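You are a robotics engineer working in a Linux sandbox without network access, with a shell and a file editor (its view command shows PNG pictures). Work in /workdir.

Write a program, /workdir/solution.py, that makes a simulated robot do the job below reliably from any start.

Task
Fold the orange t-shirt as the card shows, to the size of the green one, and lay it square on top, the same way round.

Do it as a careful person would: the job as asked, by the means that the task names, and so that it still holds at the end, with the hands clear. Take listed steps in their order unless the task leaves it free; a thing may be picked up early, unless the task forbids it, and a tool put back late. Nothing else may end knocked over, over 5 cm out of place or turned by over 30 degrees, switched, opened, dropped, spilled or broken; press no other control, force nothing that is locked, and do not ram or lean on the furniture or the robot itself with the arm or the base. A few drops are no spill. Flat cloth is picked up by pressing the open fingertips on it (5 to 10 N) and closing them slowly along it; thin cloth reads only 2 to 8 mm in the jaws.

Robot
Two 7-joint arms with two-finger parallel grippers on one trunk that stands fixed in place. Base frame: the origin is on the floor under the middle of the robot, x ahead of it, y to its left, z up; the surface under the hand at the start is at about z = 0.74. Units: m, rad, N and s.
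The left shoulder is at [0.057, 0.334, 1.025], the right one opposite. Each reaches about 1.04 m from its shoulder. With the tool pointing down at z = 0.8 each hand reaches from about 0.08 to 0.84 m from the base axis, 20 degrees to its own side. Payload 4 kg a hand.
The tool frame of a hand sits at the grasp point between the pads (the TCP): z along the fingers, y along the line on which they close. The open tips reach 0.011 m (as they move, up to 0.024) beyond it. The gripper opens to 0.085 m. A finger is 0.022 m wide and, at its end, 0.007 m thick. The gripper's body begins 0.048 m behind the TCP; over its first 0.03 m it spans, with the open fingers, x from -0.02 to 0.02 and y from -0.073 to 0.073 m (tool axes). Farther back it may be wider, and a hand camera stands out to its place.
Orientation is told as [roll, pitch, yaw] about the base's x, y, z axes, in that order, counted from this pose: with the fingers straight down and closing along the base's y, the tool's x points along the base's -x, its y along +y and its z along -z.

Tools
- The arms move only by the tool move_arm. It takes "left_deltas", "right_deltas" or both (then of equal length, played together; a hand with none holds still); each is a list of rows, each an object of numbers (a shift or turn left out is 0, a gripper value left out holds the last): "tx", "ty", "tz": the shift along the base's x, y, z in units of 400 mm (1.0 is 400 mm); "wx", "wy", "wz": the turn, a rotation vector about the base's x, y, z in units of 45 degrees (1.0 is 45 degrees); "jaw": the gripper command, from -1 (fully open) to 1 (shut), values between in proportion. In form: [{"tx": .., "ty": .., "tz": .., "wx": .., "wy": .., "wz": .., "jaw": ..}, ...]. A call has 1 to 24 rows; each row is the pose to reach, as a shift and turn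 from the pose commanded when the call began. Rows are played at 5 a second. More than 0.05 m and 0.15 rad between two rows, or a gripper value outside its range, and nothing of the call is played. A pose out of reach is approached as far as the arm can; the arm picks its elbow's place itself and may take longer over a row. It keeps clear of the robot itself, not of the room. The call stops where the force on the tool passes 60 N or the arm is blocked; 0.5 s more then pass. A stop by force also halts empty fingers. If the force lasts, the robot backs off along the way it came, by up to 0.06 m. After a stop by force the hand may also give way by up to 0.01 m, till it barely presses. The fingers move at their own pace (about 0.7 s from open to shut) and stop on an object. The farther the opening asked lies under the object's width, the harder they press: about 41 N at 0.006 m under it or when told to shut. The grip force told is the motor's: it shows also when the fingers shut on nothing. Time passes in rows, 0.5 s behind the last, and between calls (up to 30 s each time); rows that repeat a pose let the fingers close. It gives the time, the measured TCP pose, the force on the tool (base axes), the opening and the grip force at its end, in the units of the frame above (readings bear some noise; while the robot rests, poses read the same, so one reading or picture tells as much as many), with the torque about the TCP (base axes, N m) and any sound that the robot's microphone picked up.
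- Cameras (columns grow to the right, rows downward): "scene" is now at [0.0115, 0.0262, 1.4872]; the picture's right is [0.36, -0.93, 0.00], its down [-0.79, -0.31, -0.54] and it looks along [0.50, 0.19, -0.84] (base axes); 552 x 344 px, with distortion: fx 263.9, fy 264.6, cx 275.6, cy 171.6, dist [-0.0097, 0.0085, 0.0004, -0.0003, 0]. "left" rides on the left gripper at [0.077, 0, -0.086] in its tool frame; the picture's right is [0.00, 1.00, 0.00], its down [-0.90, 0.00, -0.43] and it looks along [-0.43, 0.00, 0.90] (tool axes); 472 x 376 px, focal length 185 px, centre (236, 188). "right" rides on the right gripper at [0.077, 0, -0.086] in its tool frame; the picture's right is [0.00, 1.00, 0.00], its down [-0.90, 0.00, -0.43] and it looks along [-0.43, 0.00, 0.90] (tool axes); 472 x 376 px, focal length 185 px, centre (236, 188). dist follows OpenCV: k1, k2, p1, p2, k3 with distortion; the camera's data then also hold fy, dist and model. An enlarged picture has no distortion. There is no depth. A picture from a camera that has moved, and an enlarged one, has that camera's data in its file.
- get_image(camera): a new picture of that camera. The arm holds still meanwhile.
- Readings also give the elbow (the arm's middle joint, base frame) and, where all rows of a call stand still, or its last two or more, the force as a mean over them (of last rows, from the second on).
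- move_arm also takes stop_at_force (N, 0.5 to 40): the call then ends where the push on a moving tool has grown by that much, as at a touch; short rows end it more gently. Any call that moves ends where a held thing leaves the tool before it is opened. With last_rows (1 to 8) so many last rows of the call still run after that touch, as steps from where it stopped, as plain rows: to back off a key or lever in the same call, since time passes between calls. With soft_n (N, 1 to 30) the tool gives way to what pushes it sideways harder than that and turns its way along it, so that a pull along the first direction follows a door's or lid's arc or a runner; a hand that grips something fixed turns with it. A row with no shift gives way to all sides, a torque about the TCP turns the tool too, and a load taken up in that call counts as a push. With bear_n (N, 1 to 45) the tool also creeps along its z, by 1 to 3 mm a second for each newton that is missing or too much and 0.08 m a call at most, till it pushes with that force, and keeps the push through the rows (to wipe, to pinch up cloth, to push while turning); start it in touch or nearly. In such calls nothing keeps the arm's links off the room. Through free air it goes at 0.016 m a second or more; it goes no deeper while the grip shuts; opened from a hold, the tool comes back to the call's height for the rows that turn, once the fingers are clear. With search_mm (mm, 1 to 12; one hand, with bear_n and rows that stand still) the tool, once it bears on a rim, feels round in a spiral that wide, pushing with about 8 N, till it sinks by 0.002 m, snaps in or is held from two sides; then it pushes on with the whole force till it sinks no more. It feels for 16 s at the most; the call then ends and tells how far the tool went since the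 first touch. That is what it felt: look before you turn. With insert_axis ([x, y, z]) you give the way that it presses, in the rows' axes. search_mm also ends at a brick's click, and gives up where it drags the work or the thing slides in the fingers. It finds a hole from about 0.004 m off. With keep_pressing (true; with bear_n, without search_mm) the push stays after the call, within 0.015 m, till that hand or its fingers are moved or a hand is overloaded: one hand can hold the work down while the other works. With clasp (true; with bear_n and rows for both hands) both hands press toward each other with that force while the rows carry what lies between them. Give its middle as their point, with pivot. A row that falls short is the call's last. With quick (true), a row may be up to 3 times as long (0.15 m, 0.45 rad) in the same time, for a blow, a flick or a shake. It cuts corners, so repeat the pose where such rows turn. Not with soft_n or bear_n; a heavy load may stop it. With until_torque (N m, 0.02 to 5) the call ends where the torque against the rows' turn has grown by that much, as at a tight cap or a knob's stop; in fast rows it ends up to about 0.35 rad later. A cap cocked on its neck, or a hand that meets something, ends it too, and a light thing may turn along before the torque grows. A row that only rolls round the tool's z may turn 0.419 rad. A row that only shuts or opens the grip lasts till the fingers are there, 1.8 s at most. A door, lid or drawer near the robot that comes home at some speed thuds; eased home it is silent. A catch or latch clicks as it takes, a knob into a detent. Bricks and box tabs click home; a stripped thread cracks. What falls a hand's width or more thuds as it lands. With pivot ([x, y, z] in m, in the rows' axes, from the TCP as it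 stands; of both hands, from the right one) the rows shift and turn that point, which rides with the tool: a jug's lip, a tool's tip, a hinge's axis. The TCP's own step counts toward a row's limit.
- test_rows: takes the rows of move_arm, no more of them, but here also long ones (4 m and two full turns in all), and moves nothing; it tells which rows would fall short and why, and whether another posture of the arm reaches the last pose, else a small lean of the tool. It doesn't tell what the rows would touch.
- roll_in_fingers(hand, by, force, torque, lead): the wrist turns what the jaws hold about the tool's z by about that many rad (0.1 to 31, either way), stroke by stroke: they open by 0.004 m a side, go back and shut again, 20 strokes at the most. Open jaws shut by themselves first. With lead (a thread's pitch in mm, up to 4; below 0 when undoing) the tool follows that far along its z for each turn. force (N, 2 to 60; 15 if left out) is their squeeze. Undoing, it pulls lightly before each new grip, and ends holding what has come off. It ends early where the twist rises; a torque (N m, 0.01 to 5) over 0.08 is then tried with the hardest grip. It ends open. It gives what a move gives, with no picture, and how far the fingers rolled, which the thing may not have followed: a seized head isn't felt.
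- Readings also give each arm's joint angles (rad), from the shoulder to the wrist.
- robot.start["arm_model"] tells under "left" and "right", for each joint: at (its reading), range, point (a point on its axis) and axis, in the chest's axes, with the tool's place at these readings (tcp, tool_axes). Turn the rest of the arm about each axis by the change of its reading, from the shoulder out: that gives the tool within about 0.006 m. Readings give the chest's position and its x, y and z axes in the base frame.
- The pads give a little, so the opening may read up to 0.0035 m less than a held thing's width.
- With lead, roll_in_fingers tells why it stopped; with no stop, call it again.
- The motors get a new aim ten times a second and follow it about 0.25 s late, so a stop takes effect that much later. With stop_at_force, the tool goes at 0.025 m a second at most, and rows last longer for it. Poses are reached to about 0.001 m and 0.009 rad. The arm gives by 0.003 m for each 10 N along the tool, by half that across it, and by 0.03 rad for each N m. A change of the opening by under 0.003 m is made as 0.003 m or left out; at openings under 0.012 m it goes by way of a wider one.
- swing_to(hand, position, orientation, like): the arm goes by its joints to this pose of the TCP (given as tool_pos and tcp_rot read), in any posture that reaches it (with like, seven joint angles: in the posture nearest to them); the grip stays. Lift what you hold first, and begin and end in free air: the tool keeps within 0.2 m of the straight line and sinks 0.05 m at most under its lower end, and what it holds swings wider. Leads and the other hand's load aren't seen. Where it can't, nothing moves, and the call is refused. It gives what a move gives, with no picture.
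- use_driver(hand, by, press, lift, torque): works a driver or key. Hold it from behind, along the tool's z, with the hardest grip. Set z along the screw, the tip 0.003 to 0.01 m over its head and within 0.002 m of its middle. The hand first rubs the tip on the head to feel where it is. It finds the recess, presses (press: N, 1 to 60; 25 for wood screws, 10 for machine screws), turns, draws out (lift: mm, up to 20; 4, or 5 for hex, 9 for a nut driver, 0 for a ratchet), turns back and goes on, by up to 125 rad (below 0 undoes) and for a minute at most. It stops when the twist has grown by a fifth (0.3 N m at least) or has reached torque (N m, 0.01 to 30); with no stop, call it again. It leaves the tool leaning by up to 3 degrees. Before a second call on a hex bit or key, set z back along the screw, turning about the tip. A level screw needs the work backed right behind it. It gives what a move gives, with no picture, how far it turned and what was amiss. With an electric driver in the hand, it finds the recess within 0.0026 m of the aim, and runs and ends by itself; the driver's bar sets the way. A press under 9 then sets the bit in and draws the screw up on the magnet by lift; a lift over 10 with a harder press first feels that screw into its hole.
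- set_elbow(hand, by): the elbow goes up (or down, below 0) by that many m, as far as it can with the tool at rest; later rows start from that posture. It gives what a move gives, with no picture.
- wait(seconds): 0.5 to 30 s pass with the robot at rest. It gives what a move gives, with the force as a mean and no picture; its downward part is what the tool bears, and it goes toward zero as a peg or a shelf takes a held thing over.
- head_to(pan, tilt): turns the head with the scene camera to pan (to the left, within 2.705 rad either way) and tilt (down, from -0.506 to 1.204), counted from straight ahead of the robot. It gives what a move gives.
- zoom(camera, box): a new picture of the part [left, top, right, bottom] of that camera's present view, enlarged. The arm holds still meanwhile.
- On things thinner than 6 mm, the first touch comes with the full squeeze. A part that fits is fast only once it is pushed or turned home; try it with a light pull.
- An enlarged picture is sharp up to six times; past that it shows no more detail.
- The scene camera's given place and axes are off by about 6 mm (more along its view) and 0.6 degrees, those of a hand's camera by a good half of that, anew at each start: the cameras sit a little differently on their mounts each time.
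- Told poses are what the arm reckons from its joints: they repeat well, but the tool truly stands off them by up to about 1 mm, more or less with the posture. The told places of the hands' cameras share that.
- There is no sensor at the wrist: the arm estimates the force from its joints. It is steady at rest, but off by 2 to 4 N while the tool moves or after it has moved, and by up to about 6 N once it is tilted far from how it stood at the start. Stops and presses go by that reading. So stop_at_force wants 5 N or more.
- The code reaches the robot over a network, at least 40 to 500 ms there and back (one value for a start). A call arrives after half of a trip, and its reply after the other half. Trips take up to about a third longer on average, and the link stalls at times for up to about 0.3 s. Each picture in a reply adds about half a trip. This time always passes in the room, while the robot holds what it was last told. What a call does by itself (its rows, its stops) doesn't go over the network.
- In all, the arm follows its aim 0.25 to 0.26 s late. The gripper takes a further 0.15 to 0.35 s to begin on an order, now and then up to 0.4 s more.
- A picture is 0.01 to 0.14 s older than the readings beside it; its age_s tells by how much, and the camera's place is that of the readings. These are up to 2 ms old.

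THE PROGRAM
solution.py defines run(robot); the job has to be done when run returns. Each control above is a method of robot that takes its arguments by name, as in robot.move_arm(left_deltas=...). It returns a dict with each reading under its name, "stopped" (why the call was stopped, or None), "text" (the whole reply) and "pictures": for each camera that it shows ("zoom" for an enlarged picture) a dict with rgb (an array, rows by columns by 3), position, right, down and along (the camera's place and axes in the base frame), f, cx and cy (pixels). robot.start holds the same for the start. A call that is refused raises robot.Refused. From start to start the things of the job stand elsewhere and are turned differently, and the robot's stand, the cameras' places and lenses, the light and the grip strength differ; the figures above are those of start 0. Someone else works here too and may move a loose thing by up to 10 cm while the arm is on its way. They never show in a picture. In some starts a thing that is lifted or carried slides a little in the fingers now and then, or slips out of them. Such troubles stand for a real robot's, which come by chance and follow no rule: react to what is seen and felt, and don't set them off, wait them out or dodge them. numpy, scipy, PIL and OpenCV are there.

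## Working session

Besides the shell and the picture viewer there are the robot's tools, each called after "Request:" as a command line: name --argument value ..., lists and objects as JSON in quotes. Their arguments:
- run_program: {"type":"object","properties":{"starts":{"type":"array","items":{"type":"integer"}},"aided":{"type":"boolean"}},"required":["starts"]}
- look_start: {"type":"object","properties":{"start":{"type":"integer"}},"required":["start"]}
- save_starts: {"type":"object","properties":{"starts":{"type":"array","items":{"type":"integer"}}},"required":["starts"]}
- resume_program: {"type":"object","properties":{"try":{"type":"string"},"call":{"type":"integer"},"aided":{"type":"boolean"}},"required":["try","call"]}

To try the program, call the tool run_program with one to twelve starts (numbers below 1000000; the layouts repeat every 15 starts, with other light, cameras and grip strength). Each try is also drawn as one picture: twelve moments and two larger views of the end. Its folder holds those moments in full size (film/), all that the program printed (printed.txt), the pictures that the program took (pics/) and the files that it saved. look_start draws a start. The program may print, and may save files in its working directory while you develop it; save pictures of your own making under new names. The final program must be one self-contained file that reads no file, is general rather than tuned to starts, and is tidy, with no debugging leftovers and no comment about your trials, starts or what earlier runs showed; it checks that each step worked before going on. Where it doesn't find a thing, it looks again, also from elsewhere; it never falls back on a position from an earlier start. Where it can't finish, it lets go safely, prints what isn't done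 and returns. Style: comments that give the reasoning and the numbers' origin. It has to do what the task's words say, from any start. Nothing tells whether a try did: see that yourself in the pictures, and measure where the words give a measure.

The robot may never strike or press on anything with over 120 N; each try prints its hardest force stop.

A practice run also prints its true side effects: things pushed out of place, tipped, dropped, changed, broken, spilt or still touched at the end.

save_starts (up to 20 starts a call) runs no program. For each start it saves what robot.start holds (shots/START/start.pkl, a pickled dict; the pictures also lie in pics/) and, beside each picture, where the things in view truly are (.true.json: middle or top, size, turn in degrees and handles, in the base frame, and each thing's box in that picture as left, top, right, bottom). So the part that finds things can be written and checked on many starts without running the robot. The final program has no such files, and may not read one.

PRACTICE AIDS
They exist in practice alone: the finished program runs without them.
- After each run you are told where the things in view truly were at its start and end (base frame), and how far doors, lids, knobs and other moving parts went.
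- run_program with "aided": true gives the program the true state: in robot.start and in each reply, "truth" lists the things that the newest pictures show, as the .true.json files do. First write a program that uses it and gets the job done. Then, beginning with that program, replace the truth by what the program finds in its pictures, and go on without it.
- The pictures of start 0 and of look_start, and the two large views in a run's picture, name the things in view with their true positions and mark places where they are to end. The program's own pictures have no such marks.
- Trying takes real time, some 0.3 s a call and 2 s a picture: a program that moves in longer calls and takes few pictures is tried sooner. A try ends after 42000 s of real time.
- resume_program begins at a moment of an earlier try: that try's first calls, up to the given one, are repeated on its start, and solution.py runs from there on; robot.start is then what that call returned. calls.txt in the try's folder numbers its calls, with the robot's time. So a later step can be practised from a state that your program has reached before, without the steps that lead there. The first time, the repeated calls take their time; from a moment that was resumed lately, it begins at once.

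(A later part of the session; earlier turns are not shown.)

```bash
cd /workdir; sed -n 420,1100p dev/main.py
```

```text
    def toward(self, other, t):
        return Pose(self.tip + (other.tip - self.tip) * t, self.yaw + (other.yaw - self.yaw) * t,
                    self.lean + (other.lean - self.lean) * t, other.opening)

    def raised_by_lean(self, opening=0.0):
        """Lifted by as much as the lean dips a fingertip's corner (22 mm wide, 7 mm thick)."""
        forward, sideways = np.radians(np.abs(self.tilts()))
        dip = 0.011 * np.sin(forward) * np.cos(sideways) + (opening / 2 + 0.007) * np.sin(sideways)
        return self.moved(up(dip))


def facing(hand, tip, deg, lean=0.0, apart=0.0, opening=None):
    """A hand whose jaws close along the heading deg, leaning that way and away from the other hand."""
    side = HANDS[hand]
    return Pose(tip, wrap(deg) + 90 * side, lean * unit(deg) + apart * side * unit(deg + 90), opening)


def stretch(hand, pose):
    wrist = pose.tip - pose.rotation().apply(up(WRIST))
    return np.linalg.norm(wrist - SHOULDER * [1, HANDS[hand], 1])


def in_reach(hand, pose, way=None, nearest=NEAREST, farthest=FARTHEST):
    """The pose with the least added lean along way that brings the wrist within the arm's reach."""
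    if way is None:
        way = unit(heading(pose.tip - SHOULDER * [1, HANDS[hand], 1]))
    best, least = pose, np.inf
    for lean in sorted(range(-49, 50), key=abs):
        leaning = replace(pose, lean=pose.lean + lean * way)
        distance = stretch(hand, leaning)
        miss = max(nearest - distance, distance - farthest, 0)
        if miss == 0:
            return leaning
        if miss < least:
            best, least = leaning, miss
    return best


class Arms:
    def __init__(self, robot):
        self.robot = robot
        self.reading = robot.start
        self.pose = {hand: self.measured(hand, 0.0) for hand in HANDS}
        self.give = dict.fromkeys(HANDS, 0.0)   # how far a pressing hand's aim lies beyond it

    def rotation(self, hand):
        return Rotation.from_euler("xyz", self.reading[f"{hand}_tcp_rot"]) * FINGERS_DOWN

    def measured(self, hand, yaw_near):
        rotation = self.rotation(hand)
        yaw, sideways, forward = (rotation * FINGERS_DOWN.inv()).as_euler("ZXY", degrees=True)
        return Pose(self.reading[f"{hand}_tool_pos"] + rotation.apply(up(TIP)), yaw_near + wrap(yaw - yaw_near),
                    forward * unit(yaw) - sideways * unit(yaw + 90))

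    def holds(self, hand):
        return HELD < self.reading[f"{hand}_grip_width"] < 0.02

    def rows(self, hand, poses):
        rotation = self.rotation(hand)
        origin = self.reading[f"{hand}_tool_pos"] + rotation.apply(up(self.give[hand]))
        rows = []
        for pose in poses:
            shift = (pose.tcp() - origin) / 0.4
            turn = (pose.rotation() * rotation.inv()).as_rotvec(degrees=True) / 45
            row = dict(zip(("tx", "ty", "tz", "wx", "wy", "wz"), map(float, (*shift, *turn))))
            if pose.opening is not None:
                row["jaw"] = float(1 - 2 * pose.opening / FULL_OPENING)
            rows.append(row)
        return rows

    def filled(self, ways, step):
        """The hands' ways, of equally many poses, with rows put in wherever a step is too long."""
        paths = {hand: [] for hand in ways}
        last = self.pose
        for poses in zip(*ways.values()):
            goals = dict(zip(ways, poses))
            count = 1
            for hand, goal in goals.items():
                turn = np.hypot(goal.yaw - last[hand].yaw, np.linalg.norm(goal.lean - last[hand].lean))
                distance = np.linalg.norm(goal.tcp() - last[hand].tcp())
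                count = max(count, int(np.ceil(distance / step)), int(np.ceil(turn / 7.5)))
            for hand, goal in goals.items():
                paths[hand] += [last[hand].toward(goal, (i + 1) / count) for i in range(count)]
            last = goals
        return paths

    def move(self, ways, step=0.045, press=0):
        """Take the hands together through their poses, pressing down with that force.

        0.045 m and 7.5 degrees a row are a tenth under what a row may do.
        """
        paths = self.filled(ways, step)
        shortfalls = 0
        while count := len(next(iter(paths.values()))):
            done = int(np.ceil(count / np.ceil(count / 24)))    # calls of even length, 24 rows at most
            options = {f"{hand}_deltas": self.rows(hand, path[:done]) for hand, path in paths.items()}
            self.reading = self.robot.move_arm(**options, **({"bear_n": press} if press else {}))
            short = re.search(r"out of reach.*?row (\d+)", self.reading["text"])
            stopped = self.reading["stopped"]
            done = min(done, int(short[1])) if short else done
            for hand, path in paths.items():
                goal = path[done - 1]
                self.pose[hand] = self.measured(hand, goal.yaw) if press or short or stopped else goal
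                self.give[hand] = 0.0003 * press    # the arm gives by 3 mm for 10 N
            shortfalls += bool(short)
            if stopped or shortfalls > 4:
                raise Trouble(f"a move ended early: {stopped or 'out of reach'}")
            # A row that falls short ends its call, but the rows after it may well be in reach.
            paths = self.filled({hand: path[done:] for hand, path in paths.items()}, step)

    def swing(self, hand, pose, wrist):
        """Go to the pose by the joints, elbow up and with the last joint near wrist (rad)."""
        angles = (pose.rotation() * FINGERS_DOWN.inv()).as_euler("xyz")
        self.reading = self.robot.swing_to(hand=hand, position=pose.tcp().tolist(),
                                           orientation=angles.tolist(), like=ELBOW_UP + [wrist])
        self.pose[hand] = self.measured(hand, pose.yaw)
        self.give[hand] = 0.0

    def lift(self, by, opening=None):
        self.move({hand: [in_reach(hand, pose.moved(up(by), opening=opening), nearest=0.27, farthest=0.70)]
                   for hand, pose in self.pose.items()})

    def pinch(self, poses, inward):
        """Press the open fingers on the cloth's edge and close them slowly.

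        The hands shift inward meanwhile, so that the inner finger stands still and makes no wrinkle.
        """
        ways = {}
        for hand, pose in poses.items():
            shift = inward * (pose.opening / 2 - 0.003)     # less half the thickness of the bite
            closing = [pose.moved(shift * t, opening=pose.opening * (1 - t)) for t in np.linspace(0, 1, 7)]
            ways[hand] = [pose] + closing + [closing[-1]] * 2   # time to bear down, and to shut
        self.move(ways, press=PINCH_FORCE)
        self.check_grip(poses, "the pinch took no cloth")

    def check_grip(self, hands, complaint):
        for hand in hands:
            if not self.holds(hand):
                raise Trouble(f"{complaint} ({hand} hand)")

    def release(self, hands, way, wipe=0.03, rise=0.012):
        """Open, and leave low over the held edge, so that the trailing finger strokes it down."""
        ways = {}
        for hand in hands:
            pose = replace(self.pose[hand], opening=PINCH_OPENING)
            ways[hand] = [pose.moved(up(0.004))] * 3 + [
                in_reach(hand, pose.moved(way * out + up(z))) for out, z in ((wipe, rise), (wipe + 0.005, 0.045))]
        self.move(ways, step=0.015)


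# ------------------------------------------------------------------- the job

class Job:
    def __init__(self, robot):
        self.robot = robot
        self.eyes = Eyes(robot)
        self.arms = Arms(robot)
        self.rim = None         # the orange shirt's outline as last seen
        self.collar = None      # and the heading of its collar
        self.length = self.half_width = None    # of the open shirt
        self.collar_side = None     # +1 if the collar lay to the left, -1 if to the right
        self.table_edge = None
        self.pile = self.pile_top = None
        self.pile_in_scene = None

    def steps(self):
        return [("measuring the shirts", self.survey),
                ("folding the near side in", lambda: self.fold_side(far=False)),
                ("folding the far side in", lambda: self.fold_side(far=True)),
                ("folding the hem up to the collar", self.fold_hem),
                ("turning the shirt over onto the pile", self.turn_over),
                ("laying it square and neat", self.check_pile)]

    def retry(self, attempt):
        """Repeat attempt until it says that nothing is left to do."""
        trouble = Trouble("it doesn't come right")
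        for _ in range(TRIES + 1):
            try:
                if attempt():
                    return
            except Trouble as new:
                trouble = new
                print(f"trying again: {new}")
                self.let_go()
        raise trouble

    def let_go(self):
        self.arms.move({hand: [replace(pose, opening=PINCH_OPENING)] * 2 for hand, pose in self.arms.pose.items()})
        self.arms.lift(0.03)

    def parked(self, hand, y):
        """High up to both sides of y, the hands hide none of the table from the scene camera."""
        return facing(hand, np.array([0.49, y + 0.26 * HANDS[hand], TABLE + 0.29]), 0, apart=18)

    def park(self, y):
        if min(pose.tip[2] for pose in self.arms.pose.values()) < TABLE + 0.15:
            self.arms.lift(0.06)
        self.arms.move({hand: [in_reach(hand, self.parked(hand, y))] for hand in HANDS})

    def look(self, z, near=None):
        near = self.rim.middle if near is None else near
        self.park(near[1])
        self.rim = self.eyes.find("orange", z, 1.0, near)[0]
        return self.rim

    def come_down(self, poses):
        """Lower the hands to the cloth, after a last look that it hasn't been moved meanwhile."""
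        self.arms.move({hand: [in_reach(hand, pose.moved(up(0.07)), nearest=0.25, farthest=0.718)]
                        for hand, pose in poses.items()})
        for hand, pose in poses.items():
            rim = self.eyes.view(hand).outline("orange", pose.tip, 0.15, self.rim.middle[2])
            if rim is None or rim.share_on(self.rim, 0.012) < STILL:
                raise Trouble("the shirt isn't where it was seen")
        self.arms.move({hand: [pose.moved(up(0.02)), pose] for hand, pose in poses.items()})

    # ---- measuring

    def survey(self):
        def attempt():
            middle = next(self.eyes.search("orange", FLAT), np.array([0.5, 0.1, FLAT]))
            shots = []
            for half_turns, wrist in ((1, -2.0), (0, 1.2)):
                for hand, side in HANDS.items():
                    pose = self.parked(hand, middle[1])
                    self.arms.swing(hand, replace(pose, yaw=pose.yaw + 180 * side * half_turns,
                                                  lean=pose.lean / (1 + half_turns)), wrist)
                shots += [(hand, self.eyes.view(hand).picture) for hand in HANDS]
            rim, view = self.eyes.find("orange", FLAT, 1.0, middle)
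            mounts, agreement = calibrate([("scene", view.picture)] + shots, rim.middle)
            if agreement < 0.7:
                raise Trouble("the cameras disagree on where the shirt lies")
            self.eyes.mounts = mounts
            self.eyes.look_round(0.0)
            self.rim = self.eyes.find("orange", FLAT, 1.0, rim.middle)[0]
            frame, self.length = shirt_frame(self.rim, collar_heading(self.rim))
            u, v = frame.uv(self.rim.points)
            self.half_width = np.median(np.abs(v[(u > 0.02) & (u < 0.4 * self.length)]))
            self.collar = frame.deg
            self.collar_side = np.sign(frame.u[1])
            self.table_edge = table_edge(self.eyes.wide, 0.08)
            self.measure_pile()
            return True

        self.retry(attempt)

    def view_from_above(self, middle):
        """The right hand's view straight down from 0.3 m; its camera looks 25 degrees off the fingers."""
        tip = np.array([middle[0], middle[1] - 0.12, TABLE + 0.24])
        self.arms.move({"right": [in_reach("right", facing("right", tip, 0, apart=25, opening=FULL_OPENING))]})
        return self.eyes.view("right")

    def measure_pile(self):
        rim = self.eyes.find("green", TABLE + 0.04, 0.5)[0]
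        above = self.view_from_above(rim.middle)
        rim, scene = self.eyes.find("green", TABLE + 0.04, 0.5, rim.middle)
        self.pile_top = top_height(scene, above, rim.middle)
        # The rounded sides show about 6 mm under the top.
        rims = [view.outline("green", rim.middle, 0.2, self.pile_top - 0.006) for view in (above, scene)]
        if None in rims or rims[0].share_on(rims[1], 0.012) < 0.7:
            raise Trouble("the cameras disagree on where the pile stands")
        self.pile = measure_packet(rims[0], folded_collar_heading(rims[0]))
        self.pile_in_scene = rims[1]

    def follow_pile(self):
        """Look whether the pile still stands there; if it doesn't, take over its new place."""
        old = self.pile_in_scene
        rim = self.eyes.zoom(old.middle, 0.5).outline("green", old.middle, 0.2, old.middle[2])
        if rim is not None and rim.share_on(old, 0.004) > 0.5:
            return False
        rim = self.eyes.find("green", old.middle[2], 0.5, old.middle)[0]
        before = measure_packet(old, self.pile.frame.deg).frame
        now = measure_packet(rim, folded_collar_heading(rim))
        if abs(now.length - self.pile.length) > 0.02 or abs(now.width - self.pile.width) > 0.02:
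            raise Trouble("the pile is partly hidden")
        self.pile.frame = Frame(now.frame.at(*before.uv(self.pile.frame.origin)),
                                wrap(self.pile.frame.deg + now.frame.deg - before.deg))
        self.pile_in_scene = rim
        return True

    # ---- sliding

    def slide(self, frame, goal, spots, yaws):
        """Press a closed hand on each spot (u, v) and draw the shirt from frame to goal."""
        turn = wrap(goal.deg - frame.deg)
        centre = np.mean(list(spots.values()), axis=0)
        distance = max(np.linalg.norm(frame.at(*spot) - goal.at(*spot)) for spot in spots.values())
        ways = {hand: [] for hand in spots}
        # One call, of 0.02 m a row where that is enough: the press is then never let off.
        for t in (0, 0, 0, *eased(min(21, int(distance / 0.02) + 3))):
            now = Frame(frame.at(*centre) * (1 - t) + goal.at(*centre) * t, frame.deg + turn * t)
            for hand, spot in spots.items():
                tip = now.at(*(spot - centre), TABLE + 0.006)
                ways[hand].append(in_reach(hand, Pose(tip, yaws[hand] + turn * t, np.zeros(3), 0.0)))
        self.come_down({hand: way[0] for hand, way in ways.items()})
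        self.arms.move(ways, press=DRAG_FORCE)
        self.collar = goal.deg
        return goal.at(self.length / 2, 0)

    # ---- step 2: sides and sleeves in

    def fold_side(self, far):
        def attempt():
            nonlocal near
            rim = self.look(FLAT, near)
            frame = shirt_frame(rim, self.collar, self.half_width)[0]
            near, self.collar = rim.middle, frame.deg
            away = np.sign(frame.v[0])
            sign = away if far else -away
            hem_hand, sleeve_hand = ("right", "left") if frame.u[1] > 0 else ("left", "right")
            u, v = frame.uv(rim.points)
            v = sign * v
            upper = u > self.length / 2
            sleeve = v[upper].max()
            spots = {hem_hand: (0.02, edge(v, np.abs(u - 0.025) < 0.015, 1) + OFF_EDGE),
                     sleeve_hand: (u[upper & (v > sleeve - 0.003)].mean() + SLEEVE_UP, sleeve - IN_SLEEVE)}
            # What reaches less than a pinch's opening past the fold line is folded in already.
            spots = {hand: spot for hand, spot in spots.items() if spot[1] > self.pile.width / 2 + PINCH_OPENING}
            if not spots:
                return True
            goal = self.place_for_side(frame, far, sleeve_hand, sleeve)
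            if goal:
                held = -0.07 * away
                near = self.slide(frame, goal, {hem_hand: (0.07, held), sleeve_hand: (self.length - 0.09, held)},
                                  {hand: wrap(frame.deg + 90 * away) + 90 * side for hand, side in HANDS.items()})
            else:
                self.carry_side(frame, sign, spots, hem_hand)
            return False

        near = self.rim.middle
        self.retry(attempt)

    def place_for_side(self, frame, far, sleeve_hand, sleeve):
        """Where the shirt has to be slid before that side can be pinched, or None if it can now."""
        deg = 90 * np.sign(frame.u[1])
        middle = frame.at(self.length / 2, 0)
        if far:
            # As far out as the sleeve is reached; nearer in, the fold would end too close to the arm.
            sleeve_y = middle[1] + 0.11 * np.sign(deg)
            x = 0.46
            while x > 0.40 and stretch(sleeve_hand, facing(
                    sleeve_hand, np.array([x + sleeve - 0.02, sleeve_y, TABLE]), 0, apart=10)) > 0.70:
                x -= 0.005
            fits = abs(middle[0] - x) < 0.02
        else:
            x = max(0.27, self.table_edge + 0.03) + sleeve
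            fits = x - 0.025 < middle[0] < x + 0.08
        if fits and abs(wrap(frame.deg - deg)) < 10:
            return None
        return Frame(np.array([x, middle[1], 0.0]) - unit(deg) * self.length / 2, deg)

    def carry_side(self, frame, sign, spots, hem_hand):
        """Pinch the side at the spots (u, distance from the middle) and swing it over the fold line."""
        inward = -sign * frame.v
        across = heading(frame.v * np.sign(frame.v[0]))
        poses = {}
        for hand, (u, v) in spots.items():
            opening = PINCH_OPENING if hand == hem_hand else SLEEVE_OPENING
            pose = facing(hand, frame.at(u, sign * (v - opening / 2), FLAT), across, opening=opening)
            poses[hand] = in_reach(hand, pose, frame.u, nearest=0.252).raised_by_lean()
        self.come_down(poses)
        self.arms.pinch(poses, inward)
        hinge = self.pile.width / 2 + SIDE_BEND
        ways = {hand: [] for hand in poses}
        for hand, pose in poses.items():
            u, v = spots[hand]
            radius = v - pose.opening + 0.003 - hinge
            farther, drop = (TAPER, 0.014) if hand == hem_hand else (0.0, 0.010)
            for t in eased(14):
                # An arc a fifth flatter than a half circle keeps the flap slack: it can't drag the shirt.
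                tip = frame.at(u, sign * (hinge + radius * np.cos(np.pi * t) - farther * t),
                               pose.tip[2] + drop * t + 0.8 * radius * np.sin(np.pi * t))
                ways[hand].append(in_reach(hand, Pose(tip, pose.yaw, pose.lean + inward * SIDE_LEAN * t),
                                           unit(across), 0.252 + 0.03 * t, 0.72 - 0.03 * t))
        self.arms.move(ways)
        self.arms.release(poses, inward)

    # ---- step 3: hem up to the collar

    def fold_hem(self):
        def attempt():
            nonlocal near
            rim = self.look(STRIP, near)
            strip = measure_packet(rim, self.collar)
            near, self.collar = rim.middle, strip.frame.deg
            if strip.length < self.pile.length + 0.04:
                return True
            if strip.length < self.length - 0.04 or abs(strip.width - self.pile.width) > 0.03:
                raise Trouble("the shirt doesn't lie as a straight strip")
            # Lengthwise, collar toward the robot: both hands then work side by side, and turning
            # it over leaves the collar pointing away, as on the pile. The hem is kept in reach
            # (0.735), the collar on the table, and the right hand clear of the pile.
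            self.follow_pile()
            goal = Frame([np.clip(self.table_edge + 0.035 + self.length, 0.70, 0.735),
                          max(0.08, self.pile_in_scene.middle[1] + 0.31)], 180)
            turn = wrap(goal.deg - strip.frame.deg)
            off = strip.frame.origin - goal.origin
            if abs(turn) > 8 or not -0.03 < off[0] < 0.012 or abs(off[1]) > 0.04:
                near = self.turn_strip(strip.frame, goal)
            else:
                self.carry_hem(strip)
            return False

        near = self.rim.middle
        self.retry(attempt)

    def turn_strip(self, frame, goal):
        hem_hand, collar_hand = ("right", "left") if self.collar_side > 0 else ("left", "right")
        turn = wrap(goal.deg - frame.deg)
        # The hands turn with the cloth, so they start turned back, to end within the wrists' range.
        yaws = {hem_hand: 45 * HANDS[hem_hand] - turn, collar_hand: 180 * HANDS[collar_hand] - turn}
        near = self.slide(frame, goal, {hem_hand: (0.05, 0), collar_hand: (self.length - 0.045, 0)}, yaws)
        # One hand now stands behind the other: they go up and apart before they turn.
        self.arms.lift(0.10)
        self.arms.move({hand: [in_reach(hand, pose.moved(np.array([0, 0.16 * HANDS[hand], 0.04])))]
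                        for hand, pose in self.arms.pose.items()})
        return near

    def carry_hem(self, strip):
        frame = strip.frame
        ahead = frame.deg - 180
        aside = {hand: -side * HEM_GRIP * self.pile.width / 2 for hand, side in HANDS.items()}
        poses = {}
        for hand, v in aside.items():
            tip = frame.at(PINCH_OPENING / 2 - OFF_EDGE + 0.001, v, TABLE + 0.004)
            pose = facing(hand, tip, ahead, apart=APART, opening=PINCH_OPENING)
            poses[hand] = in_reach(hand, pose, frame.v, farthest=0.718).raised_by_lean()
        self.come_down(poses)
        self.arms.pinch(poses, frame.u)
        hinge = self.length - self.pile.length - HEM_BEND / 2
        radius = hinge - (PINCH_OPENING - OFF_EDGE - 0.001)
        ways = {hand: [] for hand in poses}
        for hand, pose in poses.items():
            for t in eased(22):
                tip = frame.at(hinge - radius * np.cos(np.pi * t), aside[hand],
                               pose.tip[2] + HEM_DROP * t + HEM_ARC * np.sin(np.pi * t))
                ways[hand].append(in_reach(hand, Pose(tip, pose.yaw, pose.lean + frame.u * HEM_LEAN * t),
                                           frame.u, 0.265, 0.72))
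        self.carry(ways, poses, "the hem slipped out")
        self.arms.release(poses, frame.u)

    def carry(self, ways, poses, complaint):
        """Move with both hands holding; if one loses the cloth, the other takes it back as it came."""
        try:
            self.arms.move(ways)
            self.arms.check_grip(ways, complaint)
        except Trouble:
            here = self.arms.pose["left"].tip
            got = np.argmin([np.linalg.norm(pose.tip - here) for pose in ways["left"]])
            self.arms.move({hand: way[got::-1] + [poses[hand].moved(up(0.008), opening=None)]
                            for hand, way in ways.items()})
            raise

    # ---- step 4: turn over, on the pile

    def turn_over(self):
        def attempt():
            packet = measure_packet(self.look(PACKET), self.collar)
            if abs(packet.length - self.pile.length) > 0.04 or abs(packet.width - self.pile.width) > 0.04:
                raise Trouble("the folded shirt hasn't the size of the pile")
            self.follow_pile()
            self.lay_on_pile(*self.hang(packet))
            return True

        self.retry(attempt)

    def pair(self, middle, deg, lean):
        """Both hands on the fold of a hanging shirt."""
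        aside = unit(deg + 90) * FOLD_GRIP * self.pile.width / 2
        return {hand: in_reach(hand, facing(hand, middle + side * aside, deg, lean, APART), unit(deg), farthest=0.715)
                for hand, side in HANDS.items()}

    @staticmethod
    def ways_of(pairs):
        return {hand: [pair[hand] for pair in pairs] for hand in HANDS}

    def hang(self, packet):
        """Pinch the fold and lift it until the shirt hangs, its front now facing away."""
        frame = packet.frame
        ahead = wrap(frame.deg - 180)
        lean = np.radians(FOLD_LEAN)
        middle = frame.at(FOLD_INSIDE + FOLD_OPENING / 2 * np.cos(lean), 0, TABLE + 0.001)
        poses = {hand: replace(pose, opening=FOLD_OPENING).raised_by_lean(FOLD_OPENING)
                 for hand, pose in self.pair(middle, ahead, FOLD_LEAN).items()}
        self.come_down(poses)
        self.arms.pinch(poses, frame.u)
        start = np.mean([pose.tip for pose in self.arms.pose.values()], axis=0)
        height = self.pile_top - TABLE + self.pile.length + 0.035
        pairs = []
        for t in eased(18):
            middle = start + frame.u * 0.12 * (1 - np.cos(t * np.pi / 2)) + up(height * np.sin(t * np.pi / 2))
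            pairs.append(self.pair(middle, ahead, FOLD_LEAN * (1 - t)))
        self.carry(self.ways_of(pairs), poses, "the fold slipped out")
        return middle, ahead

    def lay_on_pile(self, middle, deg):
        """Let the collar touch down at the pile's far edge, then draw the fold back over the pile.

        A fold that sits a little askew in the fingers puts the collar off to one side. That shows
        while the hands still hold, so they take the shirt up again and lay it turned the other way.
        """
        lean = turn = 0
        for tries_left in range(TRIES, -1, -1):
            line = Frame(self.pile.frame.at(LAY_INSIDE, 0), self.pile.frame.deg + turn)
            run = self.pile.length + LAY_BEYOND - LAY_INSIDE
            above = line.at(run, 0, self.pile_top + self.pile.length + 0.033)
            rows = int(np.linalg.norm(above - middle) / 0.024) + 2
            self.arms.move(self.ways_of([self.pair(middle + (above - middle) * t, deg + (line.deg - deg) * t,
                                                   lean + (-25 - lean) * t) for t in eased(rows)]))
            self.arms.check_grip(HANDS, "the fold slipped out")
            middle, deg, lean = above, line.deg, -25
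            if self.follow_pile() and tries_left:
                continue
            low = self.pile_top + LAY_HEIGHT
            fall = above[2] - 0.04 - low
            pairs = [self.pair(above - up(0.04 * t), deg, lean) for t in eased(4)]
            for t in eased(18):
                bow = LAY_BOW * t * (1 - t)
                pairs.append(self.pair(line.at(run * (1 - t - bow), 0, low + fall * (1 - t + bow)), deg,
                                       lean * (1 - t) + LAY_LEAN * t))
            self.arms.move(self.ways_of(pairs))
            skew = self.skew_on_pile()
            if abs(skew) < SKEW or tries_left <= 2:
                break
            turn -= skew
            self.arms.move(self.ways_of(pairs[-2::-1]))
        self.arms.release(HANDS, -line.u, LAY_WIPE, LAY_RISE)

    def skew_on_pile(self):
        """The angle by which the held shirt's collar half is off the pile's middle line."""
        pile = self.pile.frame
        reach = 0.75 * self.pile.length
        sides = []
        for hand, side in HANDS.items():    # each hand's camera sees its own side
            rim = self.eyes.view(hand).outline("orange", pile.at(reach / 2, 0), 0.2, self.pile_top + 0.014)
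            if rim is None:
                return 0.0
            u, v = pile.uv(rim.points[rim.clear])
            beside = (np.abs(u - reach) < 0.025) & (side * v > self.pile.width / 4)
            if not beside.any():
                return 0.0
            sides.append(edge(v, beside, side))
        return np.degrees(np.arctan2(np.mean(sides), reach - LAY_INSIDE))

    def check_pile(self):
        pile = self.pile
        middle = pile.frame.at(pile.length / 2, 0)
        self.arms.lift(0.09)
        self.arms.move({"left": [self.parked("left", 0.0)]})
        rim = self.view_from_above(middle).outline("orange", middle, 0.22, self.pile_top + 0.014)
        if rim is None:
            raise Trouble("the shirt isn't on the pile")
        shirt = measure_packet(rim, pile.frame.deg)
        corners = [(along, side) for along in (0, 1) for side in (-0.5, 0.5)]
        off = max(np.abs(np.array(pile.frame.uv(shirt.frame.at(along * shirt.length, side * shirt.width)))
                         - [along * pile.length, side * pile.width]).max() for along, side in corners)
        size = max(abs(shirt.length - pile.length), abs(shirt.width - pile.width))
        report = (f"size within {size * 1000:.0f} mm and edges within {off * 1000:.0f} mm of the pile's, "
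                  f"{shirt.stick_out * 1000:.0f} mm sticks out")
        if max(size, off) > EDGE_LIMIT or shirt.stick_out > STICK_OUT_LIMIT:
            raise Trouble(report)
        print(f"folded and on the pile: {report}")


def run(robot):
    job = Job(robot)
    steps = job.steps()
    for done, (name, step) in enumerate(steps):
        try:
            step()
        except (Trouble, robot.Refused) as trouble:
            print(f"not done: {', '.join(name for name, _ in steps[done:])} ({trouble})")
            try:
                job.let_go()
                job.arms.lift(0.08)
            except (Trouble, robot.Refused) as trouble:
                print(f"the hands couldn't be lifted clear ({trouble})")
            return
```

```bash
cd /workdir; cat dev/harness.py; cat dev/mk.py; cat dev/rep.py; ls runs | tail -30; ls runs/010* | head -40
```

```text
# ======================= development harness =======================
import time as _time, json as _json, traceback as _tb
LOG = open('log.txt', 'w')
def log(*a): print(*a, file=LOG, flush=True)
def mm(x): return np.round(np.array(x) * 1e3).astype(int).tolist()

class Spy:
    def __init__(s, robot):
        s.r = robot; s.start = robot.start; s.Refused = robot.Refused; s.n = 0; s.truth = {}; s.t0 = _time.time(); s.last = robot.start
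        s.note(robot.start)
    def note(s, r):
        for t in r.get('truth', []): s.truth[t['name']] = t
    def __getattr__(s, name):
        def call(**kw):
            r = getattr(s.r, name)(**kw); s.n += 1; s.note(r)
            if name in ('move_arm', 'swing_to'):
                s.last = r; out = []
                for h in HANDS:
                    R = Rotation.from_euler('xyz', r[h + '_tcp_rot']) * FINGERS_DOWN
                    out += [h[0], mm(r[h + '_tool_pos'] + R.apply([0, 0, TIP])), 'w%.1f' % (r[h + '_grip_width'] * 1e3), 'F%.0f' % r[h + '_ft_force'][2], 'e%.2f' % r[h + '_elbow'][2], 'q7 %.1f' % r[h + '_joint angles'][6]]
                ex = [x for x in r['text'].split('\n') if not x.startswith(('left_', 'right_', 'time', 'chest', 'head', 'left joints', 'right joints'))]
                log('[%d] %.1f %.0fs' % (s.n, r['time'], _time.time() - s.t0), name[:2], kw.get('bear_n', ''), *out, *(['!!', ex] if ex and name == 'move_arm' else []))
            else: log('[%d]' % s.n, name, kw.get('camera', ''))
            return r
        return call
    def tell(s, tag):
        T = s.truth.get('orange t-shirt')
        if T: log('   TRUTH', tag, _json.dumps(dict(o=T, g=s.truth.get('folded green t-shirt'))))

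def _wrap(owner, name, after):
    f = owner[name] if isinstance(owner, dict) else getattr(owner, name)
    def g(*a, **k):
        r = f(*a, **k); after(r, *a); return r
    if isinstance(owner, dict): owner[name] = g
    else: setattr(owner, name, g)

def side_views(job):
    P = job.pile; c = P.frame.at(P.length / 2, 0)
    job.arms.move({'left': [in_reach('left', facing('left', np.array([0.45, 0.5, 1.05]), 0))]})
    pose = Pose(c + P.frame.v * 0.17 + up(0.825), P.frame.deg - 90, P.frame.v * (45 if c[1] < -0.235 or c[0] < 0.45 else 35), FULL_OPENING)
    job.arms.move({'right': [pose.moved(up(0.1)), pose]}); job.eyes.view('right')
    job.arms.move({'right': [pose.moved(up(0.1))]})

def after(job, spy, v):
    spy.tell('end'); c = job.pile.frame.at(job.pile.length / 2, 0, 0.8)
    job.eyes.zoom(c, 0.42); side_views(job)
    if v.get('post'):
        globals()[v['post']](job, v)
        try: job.check_pile()
        except Trouble as e: log('CHECK', e)
        spy.tell('post'); side_views(job)

def pat(job, v):
    P = job.pile
    for u in v.get('pat_u', (0.012,)):
        pair = {h: replace(p, opening=v.get('pat_w', 0.0)) for h, p in job.pair(P.frame.at(u, 0, job.pile_top + 0.03), P.frame.deg, 0).items()}
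        pair = {h: p.moved(P.frame.v * HANDS[h] * v.get('pat_v', 0)) for h, p in pair.items()}
        job.arms.move({h: [p.moved(up(0.05)), p] for h, p in pair.items()})
        job.arms.move({h: [p] * 8 for h, p in pair.items()}, press=v.get('pat_n', 8))
        job.arms.lift(0.04)

def drag(job, v):
    P = job.pile
    pair = {h: replace(p, opening=0.0) for h, p in job.pair(P.frame.at(0.11, 0, job.pile_top + 0.02), P.frame.deg, 0).items()}
    job.arms.move({h: [p.moved(up(0.06)), p] for h, p in pair.items()})
    d = P.frame.u * v['du'] + P.frame.v * v['dv']
    job.arms.move({h: [p] * 5 + [p.moved(d * t) for t in eased(5)] for h, p in pair.items()}, press=v.get('drag_n', 3))
    job.arms.lift(0.04)

_run = run
def run(robot):
    G = globals()
    v = VARS.get(str((robot.start['pictures']['scene']['f'], robot.start['left_tool_pos'][0])), {}); log(v)
    G.update(VARS.get('all', {})); G.update({k: x for k, x in v.items() if k.isupper()})
    spy = Spy(robot); jobs = []
    _wrap(Job, '__init__', lambda r, job, *a: jobs.append(job))
    _wrap(Job, 'look', lambda r, *a: spy.tell('look'))
    _wrap(G, 'shirt_frame', lambda r, *a: log('   frame', mm(r[0].origin[:2]), '%.1f' % r[0].deg, mm(r[1])))
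    _wrap(G, 'measure_packet', lambda r, *a: log('   packet', mm(r.frame.origin[:2]), '%.1f' % r.frame.deg, mm([r.length, r.width, r.stick_out])))
    _wrap(G, 'calibrate', lambda r, *a: log('   agreement', r[1]))
    _wrap(Outline, 'share_on', lambda r, me, o, w: log('   share %.2f of %d within' % (r, me.clear.sum()), w))
    _wrap(Job, 'survey', lambda r, j: log('   survey', mm([j.length, j.half_width, j.table_edge, j.pile_top])))
    for name in ('slide', 'carry_side', 'carry_hem', 'hang', 'lay_on_pile'):
        _wrap(Job, name, lambda r, *a, name=name: log('   DONE', name))
    _wrap(Job, 'hang', lambda r, j, *a: j.eyes.zoom(r[0] - up(0.11), 0.45))
    _wrap(Job, 'skew_on_pile', lambda r, j: (log('   skew %.1f' % r), spy.tell('laid')))
    _wrap(Job, 'survey', lambda r, j: __import__('pickle').dump(dict(mounts=j.eyes.mounts), open('mounts.pkl', 'wb')))
    try:
        _run(spy)
        if not VARS.get('all', {}).get('NO_AFTER'): after(jobs[0], spy, v)
    except Exception:
        log(_tb.format_exc()); print(_tb.format_exc()[-80:])
import pickle,sys
def make(files,vars_,all_={}):
    V={}
    for s,v in vars_.items():
        st=pickle.load(open(f'/workdir/shots/{s}/start.pkl','rb'))
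        V[str((st['pictures']['scene']['f'],st['left_tool_pos'][0]))]=v
    assert len(V)==len(vars_)
    V['all']=all_
    open('/workdir/solution.py','w').write(''.join(open('/workdir/dev/'+f).read() for f in files)+'\nVARS='+repr(V)+'\n')
    print(list(vars_))
import sys,re,json,glob,pickle,os
sys.path.insert(0,'/workdir/dev')
from main import *
from viz import load,sheet
def mm(x): return np.round(np.array(x)*1e3).astype(int).tolist()
class Run:
    def __init__(s,pre,n):
        s.d=f'/workdir/runs/{pre}_start{n}'; s.n=n; s.t=open(s.d+'/log.txt').read(); s.var=s.t.split('\n')[0]
        s.M=pickle.load(open(s.d+'/mounts.pkl','rb'))['mounts'] if os.path.exists(s.d+'/mounts.pkl') else {c:np.zeros(6) for c in MOUNT_ERROR}
    def truth(s,tag):
        return [(json.loads(m[1]),m.start()) for m in re.finditer(r'TRUTH %s (\{.*\})'%tag,s.t)]
    def view(s,cam,before=None,after=None):
        pat=r'\[(\d+)\] zoom' if cam=='zoom' else r'\[(\d+)\] get_image '+cam
        k=len(re.findall(pat,s.t[:before]))-1 if after is None else len(re.findall(pat,s.t[:after]))
        fs=[f for f in sorted(glob.glob(f'{s.d}/pics/*_{cam}.png')) if '/000_' not in f]
        return View(load(fs[k]),s.M['scene' if cam=='zoom' else cam])
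def rect(view,F,z,u=(-0.15,0.15),v=(-0.125,0.125),step=0.0008):
    U,V=np.meshgrid(np.arange(u[1],u[0],-step),np.arange(v[1],v[0],-step),indexing='ij')
    P=F.origin+U[...,None]*F.u+V[...,None]*F.v+up(z)
    im=cv2.remap(view.picture['rgb'],(view.pixels(P)-0.5).astype(np.float32),None,cv2.INTER_CUBIC)
    return im,lambda a,b:(int((v[1]-b)/step),int((u[1]-a)/step))
def label(im,t): cv2.putText(im,t,(2,12),0,0.45,(255,255,0),1); return im
if __name__=='__main__':
    pre=sys.argv[1]; tag=sys.argv[3] if len(sys.argv)>3 else 'end'; ims=[]; sides=[]
    for n in sys.argv[2].split(','):
        R=Run(pre,n)
        for T,pos in R.truth(tag):
            o,g=T['o'],T['g']; F=Frame(g['centre'],g['yaw']+90); f=lambda P:mm(np.array(F.uv(np.array(P))).T)
            v=R.view('right',pos); rim=v.outline('orange',F.origin,0.22,0.80); pk=measure_packet(rim,F.deg); u,w=F.uv(rim.points)
            print(n,'top',o['top_z'],'neck',f(o['neck']),'hem',f(o['own_corners'][:2]),'| u',mm([u.min(),u.max()]),'v',mm([w.min(),w.max()]),'LW',mm([pk.length,pk.width]),'ang %.1f'%wrap(pk.frame.deg-F.deg),R.var)
            im,px=rect(v,F,0.80); cv2.rectangle(im,px(.1145,.0945),px(-.1145,-.0945),(0,255,255),1); ims.append(label(im,n))
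            try: sides.append(label(R.view('right',after=pos).picture['rgb'][120:300].copy(),n))
            except IndexError: pass
    sheet(ims,int(os.environ.get('C',6)),'/tmp/a.png'); sides and sheet(sides,3,'/tmp/b.png')
008_start3
008_start4
008_start5
008_start6
008_start7
008_start8
009_start0
009_start1
009_start10
009_start11
009_start14
009_start2
009_start3
009_start4
009_start5
009_start6
009_start7
009_start9
010_start0
010_start1
010_start10
010_start11
010_start14
010_start2
010_start3
010_start4
010_start5
010_start6
010_start7
010_start9
runs/010_start0:
calls.txt
film
film.png
log.txt
mounts.pkl
pics
printed.txt
solution.py

runs/010_start1:
calls.txt
film
film.png
log.txt
mounts.pkl
pics
printed.txt
solution.py

runs/010_start10:
calls.txt
film
film.png
log.txt
mounts.pkl
pics
printed.txt
solution.py

runs/010_start11:
calls.txt
film
film.png
log.txt
mounts.pkl
pics
printed.txt
solution.py
```

```bash
cd /workdir; cat dev/fake2.py; cat dev/stg.py; cat dev/hng.py; tail -20 solution.py
```

```text
# offline stand-in: flat-shaded renderer, paper-like cloth; checks row limits and the program's logic
import pickle,json,runpy,sys,numpy as np,os,cv2,time
from scipy.spatial.transform import Rotation as Rot
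R0=Rot.from_matrix(np.diag([-1.,1,-1]))
class Refused(Exception): pass
def unit(d): return np.array([np.cos(np.radians(d)),np.sin(np.radians(d))])
SH=np.array([(0,.1655),(.265,.1655),(.262,.20),(.336,.259),(.42,.165),(.449,.053),(.437,.03),(.434,0)]); SH=np.r_[SH,SH[-2::-1]*[1,-1]]
PK=np.array([(0,.09),(.205,.09),(.221,.053),(.209,.03),(.206,0)]); PK=np.r_[PK,PK[-2::-1]*[1,-1]]
def put(P,o,d): return o+P[:,:1]*unit(d)+P[:,1:]*unit(d+90)
def mask(P):
    m=np.zeros((1500,1500),np.uint8); cv2.fillPoly(m,[np.int32((P+[0,.75])*1000*16)],1,shift=4); return m
def warp(m,A,b):   # p -> A p + b, in m
    o=np.array([0,.75]); return cv2.warpAffine(m,np.c_[A,(b+o-A@o)*1000],(1500,1500),flags=cv2.INTER_NEAREST)
class Fake:
    Refused=Refused
    def __init__(s,n,events={}):
        s.start=pickle.load(open(f'/workdir/shots/{n}/start.pkl','rb')); s.n=0; s.events=dict(events)
        T={t['name']:t for c in ('scene','left','right') for t in json.load(open(f'/workdir/shots/{n}/pics/000_{c}.true.json'))['things']}
        o=T['orange t-shirt']; hem=np.mean(o['own_corners'][:2],0)[:2]; d=np.array(o['neck'])[:2]-hem
        s.shirt=mask(put(SH,hem,np.degrees(np.arctan2(d[1],d[0])))); s.z=0.743
        g=T.get('folded green t-shirt',dict(centre=[.45,-.3],yaw=-90)); s.pd=g['yaw']+90; s.po=np.array(g['centre'][:2])-unit(s.pd)*.11
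        s.edge=0.27 if o['centre'][0]>0.56 else 0.22
        s.st={k:v for k,v in s.start.items() if k!='pictures'}; s.st.update(text='',stopped=None); s.pan=0.37; s.w={'left':.085,'right':.085}; s.held={}
        s.rng=np.random.default_rng(n); s.err={c:s.rng.normal(size=6)*np.array([.006]*3+[.003]*3)*(1 if c=='scene' else .55) for c in ('scene','left','right')}
        s.tex=cv2.GaussianBlur(s.rng.random((1500,1500)).astype(np.float32),(0,0),5); s.tex=(s.tex>0.51); s.npinch=0
    def R(s,h): return Rot.from_euler('xyz',s.st[h+'_tcp_rot'])*R0
    def tip(s,h): return np.array(s.st[h+'_tool_pos'])+s.R(h).apply([0,0,.024])
    def tick(s,dt,what):
        s.n+=1; s.st=dict(s.st); s.st['time']+=dt
        if os.environ.get('V'): print('  ',s.n,what,*[np.round(s.tip(h),3) for h in s.w],s.w)
        e=s.events.pop(s.n,None)
        if e=='shirt': s.shirt=warp(s.shirt,np.eye(2),np.array([0.03,0.07]))
        if e=='pile': s.po=s.po+[0.04,-0.06]; s.pd+=8
        if e=='slip': s.held.pop('left',None); s.st['left_grip_width']=0.0
        return s.st
    def move_arm(s,**kw):
        s.st=dict(s.st); a={h:s.tip(h) for h in s.w}; w0=dict(s.w); hs=[]
        for h in s.w:
            rows=kw.get(h+'_deltas')
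            if not rows: continue
            assert 1<=len(rows)<=24; hs.append(h); json.dumps(rows)
            pd=np.zeros(3); pr=Rot.identity()
            for i,r in enumerate(rows):
                d=np.array([r.get(k,0) for k in('tx','ty','tz')])*.4; R=Rot.from_rotvec(np.array([r.get(k,0) for k in('wx','wy','wz')])*np.pi/4)
                if np.linalg.norm(d-pd)>0.05 or (R*pr.inv()).magnitude()>0.15 or abs(r.get('jaw',0))>1: raise AssertionError(f'{h} row {i} of {len(rows)} {np.linalg.norm(d-pd)} {(R*pr.inv()).magnitude()} {r}')
                pd,pr=d,R
                if 'jaw' in r: s.w[h]=(1-r['jaw'])/2*.085
                Rn=R*s.R(h); p=np.array(s.st[h+'_tool_pos'])+d; st=np.linalg.norm(p-Rn.apply([0,0,.3095])-[.06,.333*(1 if h=='left' else -1),1.025])
                if not .246<st<.722: print('    reach',s.n+1,h,i,round(st,3))
                if (p+Rn.apply([0,0,.024]))[2]<0.737: print('    low',s.n+1,h,i,(p+Rn.apply([0,0,.024]))[2])
            s.st[h+'_tool_pos']=(np.array(s.st[h+'_tool_pos'])+pd).tolist()
            s.st[h+'_tcp_rot']=(pr*Rot.from_euler('xyz',s.st[h+'_tcp_rot'])).as_euler('xyz').tolist(); n=len(rows)
        b={h:s.tip(h) for h in s.w}
        if kw.get('bear_n') and w0[hs[0]]<1e-4:
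            an=lambda q:np.arctan2(*(q['left']-q['right'])[1::-1]); A=Rot.from_euler('z',an(b)-an(a)).as_matrix()[:2,:2]
            s.shirt=warp(s.shirt,A,(b['left']+b['right'])[:2]/2-A@(a['left']+a['right'])[:2]/2)
        elif kw.get('bear_n'):
            s.held={h:b[h] for h in hs if s.shirt[int((b[h][1]+.75)*1e3),int(b[h][0]*1e3)]}; s.npinch+=1
        elif s.held and max(s.w[h] for h in s.held)>0.01:
            p=np.mean(list(s.held.values()),0); q=np.mean([a[h] for h in s.held],0); d=(q-p)[:2]
            if q[2]>0.79 and q[1]<-0.1:
                s.shirt=mask(put(PK,q[:2]-unit(s.pd)*.034,s.pd)); s.z=0.80
            elif np.linalg.norm(d)>0.03:
                nn=d/np.linalg.norm(d); c=(p+q)[:2]/2@nn; Y,X=np.mgrid[:1500,:1500]; sd=X*1e-3*nn[0]+(Y*1e-3-.75)*nn[1]-c
                bend=0.013 if s.shirt.sum()>1.0e5 else -0.010
                s.shirt=(s.shirt*(sd>bend))|warp((s.shirt*(sd<=-abs(bend))).astype(np.uint8),np.eye(2)-2*np.outer(nn,nn),2*c*nn); s.shirt=s.shirt.astype(np.uint8)
            s.held={}
        for h in s.w: s.st[h+'_grip_width']=0.003 if h in s.held else s.w[h]
        return s.tick(n*0.2+0.7,f'move {n} {kw.get("bear_n","")}')
    def swing_to(s,hand,position,orientation,like):
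        s.st=dict(s.st); s.st[hand+'_tool_pos']=position; s.st[hand+'_tcp_rot']=orientation; return s.tick(4,'swing')
    def head_to(s,pan,tilt): s.pan=pan; return s.tick(1,'head')
    def cam(s,c):
        if c=='scene':
            Z=Rot.from_euler('z',s.pan); return dict(position=Z.apply([.0134,0,1.4841]),right=Z.apply([0,-1.,0]),down=Z.apply([-.8672,0,-.498]),along=Z.apply([.498,0,-.8672]),f=264,cx=276,cy=172),(552,344)
        R=s.R(c); return dict(position=np.array(s.st[c+'_tool_pos'])+R.apply([.077,0,-.086]),right=R.apply([0,1.,0]),down=R.apply([-.9028,0,-.43]),along=R.apply([-.43,0,.9028]),f=185,cx=236,cy=188),(472,376)
    def draw(s,c,p,size):
        A=np.array([p['right'],p['down'],p['along']]); e=s.err[c]; o=p['position']+e[3:]@A; A=Rot.from_rotvec(e[:3]).as_matrix()@A
        v,u=np.mgrid[:size[1],:size[0]]+0.5; D=np.stack([(u-p['cx'])/p['f'],(v-p['cy'])/p['f'],np.ones_like(u)],-1)@A
        def at(z): return o[:2]+D[...,:2]*((z-o[2])/np.minimum(D[...,2:],-1e-3))
        def look(m,z): P=np.float32((at(z)+[0,.75])*1e3); return cv2.remap(m.astype(np.uint8),P,None,cv2.INTER_NEAREST)>0
        im=np.full((*u.shape,3),150.); im[at(.74)[...,0]<s.edge]=50
        def shirt(): im[look(s.shirt,s.z)]=(215,130,85)
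        if s.z<.78: shirt()
        g=mask(put(PK,s.po,s.pd)); im[look(g,.78)]=(95,135,100); im[look(cv2.erode(g,np.ones((70,70)))&s.tex,.786)]=(200,200,200)
        if s.z>.78: shirt()
        return dict(p,rgb=np.uint8(np.clip(cv2.GaussianBlur(im,(0,0),.7)+s.rng.normal(size=im.shape)*2,0,255)))
    def get_image(s,camera): return dict(s.tick(.5,'image '+camera),pictures={camera:s.draw(camera,*s.cam(camera))})
    def zoom(s,camera,box):
        p,(W,H)=s.cam(camera); assert 0<=box[0]<box[2]<=W and 0<=box[1]<box[3]<=H,box; json.dumps(box); k=W/(box[2]-box[0])
        p.update(f=p['f']*k,cx=(p['cx']-box[0])*k,cy=(p['cy']-box[1])*k)
        return dict(s.tick(.5,'zoom'),pictures={'zoom':s.draw(camera,p,(W,H))})
if __name__=='__main__':
    os.chdir('/tmp'); ev=eval(os.environ.get('EV','{}'))
    for n in sys.argv[2:]:
        f=Fake(int(n),ev); t=time.time(); runpy.run_path(sys.argv[1])['run'](f); print(n,'calls',f.n,'t',round(f.st['time']),'pinches',f.npinch,'cpu',round(time.time()-t))
from rep import *
# stg.py pre starts k...: rectified scene views at the k-th look
pre=sys.argv[1]; ims=[]
for k in map(int,sys.argv[3:]):
    for n in sys.argv[2].split(','):
        R=Run(pre,n); L=R.truth('look')
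        T,pos=L[k]; o=T['o']; v=R.view('zoom',pos); m=re.search(r'(frame|packet) \[(-?\d+), (-?\d+)\] (\S+) (.*)',R.t[pos:])
        F=Frame([int(m[2])/1e3,int(m[3])/1e3],float(m[4])); f=lambda P:mm(np.array(F.uv(np.array(P))).T)
        short=o['lies_open']<0.35 and np.linalg.norm(np.mean(o['own_corners'][:2],0)-o['neck'])<0.2
        im,px=rect(v,F,0.75,u=(-0.02,0.27 if short else 0.47),v=(-0.13,0.13) if m[1]=='packet' else (-0.2,0.2),step=float(os.environ.get('ST',0.001)))
        for s in (1,-1): cv2.line(im,px(0,.09*s),px(.45,.09*s),(0,255,255),1)
        ims.append(label(im,f'{n} {k}')); print(n,k,m[0],'neck',f(o['neck']),'hem',f(o['own_corners'][:2]),'slv',f(o['own_corners'][2:]),o['top_z'])
sheet(ims,int(os.environ.get('C',6)),'/tmp/a.png')
from rep import *
pre=sys.argv[1]; ims=[]
for n in sys.argv[2].split(','):
    R=Run(pre,n); pos=R.t.find('DONE hang'); v=R.view('zoom',after=pos)
    m=re.findall(r'l (\[.*?\]) .*? r (\[.*?\])',R.t[:pos])[-1]; l,r=[np.array(eval(x))/1e3 for x in m]; c=(l+r)/2; a=(l-r)/np.linalg.norm(l-r)
    st=0.001; V,Z=np.meshgrid(np.arange(.15,-.15,-st),np.arange(.04,-.27,-st)); P=c+V[...,None]*a+Z[...,None]*up(1)
    im=cv2.remap(v.picture['rgb'],(v.pixels(P)-0.5).astype(np.float32),None,cv2.INTER_CUBIC); im=np.uint8(255*(im/255)**0.6)
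    for x in (64,150,236): im[::3,x]=(0,255,255)
    T=R.truth('laid')[0][0]; F=Frame(T['g']['centre'],T['g']['yaw']+90); f=lambda P:mm(np.array(F.uv(np.array(P))).T)
    print(n,[(mm(F.uv(np.array(T['o']['neck']))),mm(F.uv(np.mean(T['o']['own_corners'][:2],0)))) for T,_ in R.truth('laid')])
    ims.append(label(im,n))
sheet(ims,6,'/tmp/a.png')
    spy = Spy(robot); jobs = []
    _wrap(Job, '__init__', lambda r, job, *a: jobs.append(job))
    _wrap(Job, 'look', lambda r, *a: spy.tell('look'))
    _wrap(G, 'shirt_frame', lambda r, *a: log('   frame', mm(r[0].origin[:2]), '%.1f' % r[0].deg, mm(r[1])))
    _wrap(G, 'measure_packet', lambda r, *a: log('   packet', mm(r.frame.origin[:2]), '%.1f' % r.frame.deg, mm([r.length, r.width, r.stick_out])))
    _wrap(G, 'calibrate', lambda r, *a: log('   agreement', r[1]))
    _wrap(Outline, 'share_on', lambda r, me, o, w: log('   share %.2f of %d within' % (r, me.clear.sum()), w))
    _wrap(Job, 'survey', lambda r, j: log('   survey', mm([j.length, j.half_width, j.table_edge, j.pile_top])))
    for name in ('slide', 'carry_side', 'carry_hem', 'hang', 'lay_on_pile'):
        _wrap(Job, name, lambda r, *a, name=name: log('   DONE', name))
    _wrap(Job, 'hang', lambda r, j, *a: j.eyes.zoom(r[0] - up(0.11), 0.45))
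    _wrap(Job, 'skew_on_pile', lambda r, j: (log('   skew %.1f' % r), spy.tell('laid')))
    _wrap(Job, 'survey', lambda r, j: __import__('pickle').dump(dict(mounts=j.eyes.mounts), open('mounts.pkl', 'wb')))
    try:
        _run(spy)
        if not VARS.get('all', {}).get('NO_AFTER'): after(jobs[0], spy, v)
    except Exception:
        log(_tb.format_exc()); print(_tb.format_exc()[-80:])

VARS={'(263.9, 0.4643)': {'SLEEVE_OPENING': 0.04, 'IN_SLEEVE': -0.003, 'SLEEVE_UP': 0.002, 'LAY_WIPE': 0.05, 'LAY_RISE': 0.002, 'SKEW': 0}, '(209.6, 0.485)': {'SLEEVE_UP': 0.012, 'LAY_WIPE': 0.05, 'LAY_RISE': -0.004, 'FOLD_GRIP': 0.83}, '(216.1, 0.5265)': {'SLEEVE_OPENING': 0.04, 'IN_SLEEVE': -0.002, 'SLEEVE_UP': 0.01, 'FOLD_GRIP': 0.83}, '(263.6, 0.5416)': {'SLEEVE_OPENING': 0.04, 'IN_SLEEVE': -0.002, 'SLEEVE_UP': 0.01, 'LAY_WIPE': 0.05, 'LAY_RISE': -0.004}, '(229.7, 0.4722)': {'SLEEVE_OPENING': 0.04, 'IN_SLEEVE': -0.003, 'SLEEVE_UP': 0.002, 'FOLD_GRIP': 0.83, 'LAY_WIPE': 0.05, 'LAY_RISE': 0.002}, '(276.2, 0.5119)': {'SLEEVE_UP': 0.012, 'SKEW': 0}, '(262.8, 0.4701)': {'SLEEVE_UP': 0.012, 'LAY_WIPE': 0.05, 'LAY_RISE': 0.002}, '(262.3, 0.4497)': {'SLEEVE_OPENING': 0.04, 'IN_SLEEVE': -0.003, 'SLEEVE_UP': 0.002, 'LAY_WIPE': 0.05, 'LAY_RISE': -0.004}, '(288.6, 0.447)': {'SLEEVE_UP': 0.012, 'LAY_WIPE': 0.05, 'LAY_RISE': 0.002}, '(266.3, 0.4515)': {'SLEEVE_OPENING': 0.04, 'IN_SLEEVE': -0.002, 'SLEEVE_UP': 0.01, 'FOLD_GRIP': 0.83, 'LAY_WIPE': 0.05, 'LAY_RISE': 0.002}, '(285.7, 0.4259)': {'SLEEVE_OPENING': 0.04, 'IN_SLEEVE': -0.002, 'SLEEVE_UP': 0.01}, '(290.4, 0.4663)': {'SLEEVE_OPENING': 0.04, 'IN_SLEEVE': -0.003, 'SLEEVE_UP': 0.002, 'FOLD_GRIP': 0.83}, 'all': {}}
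```

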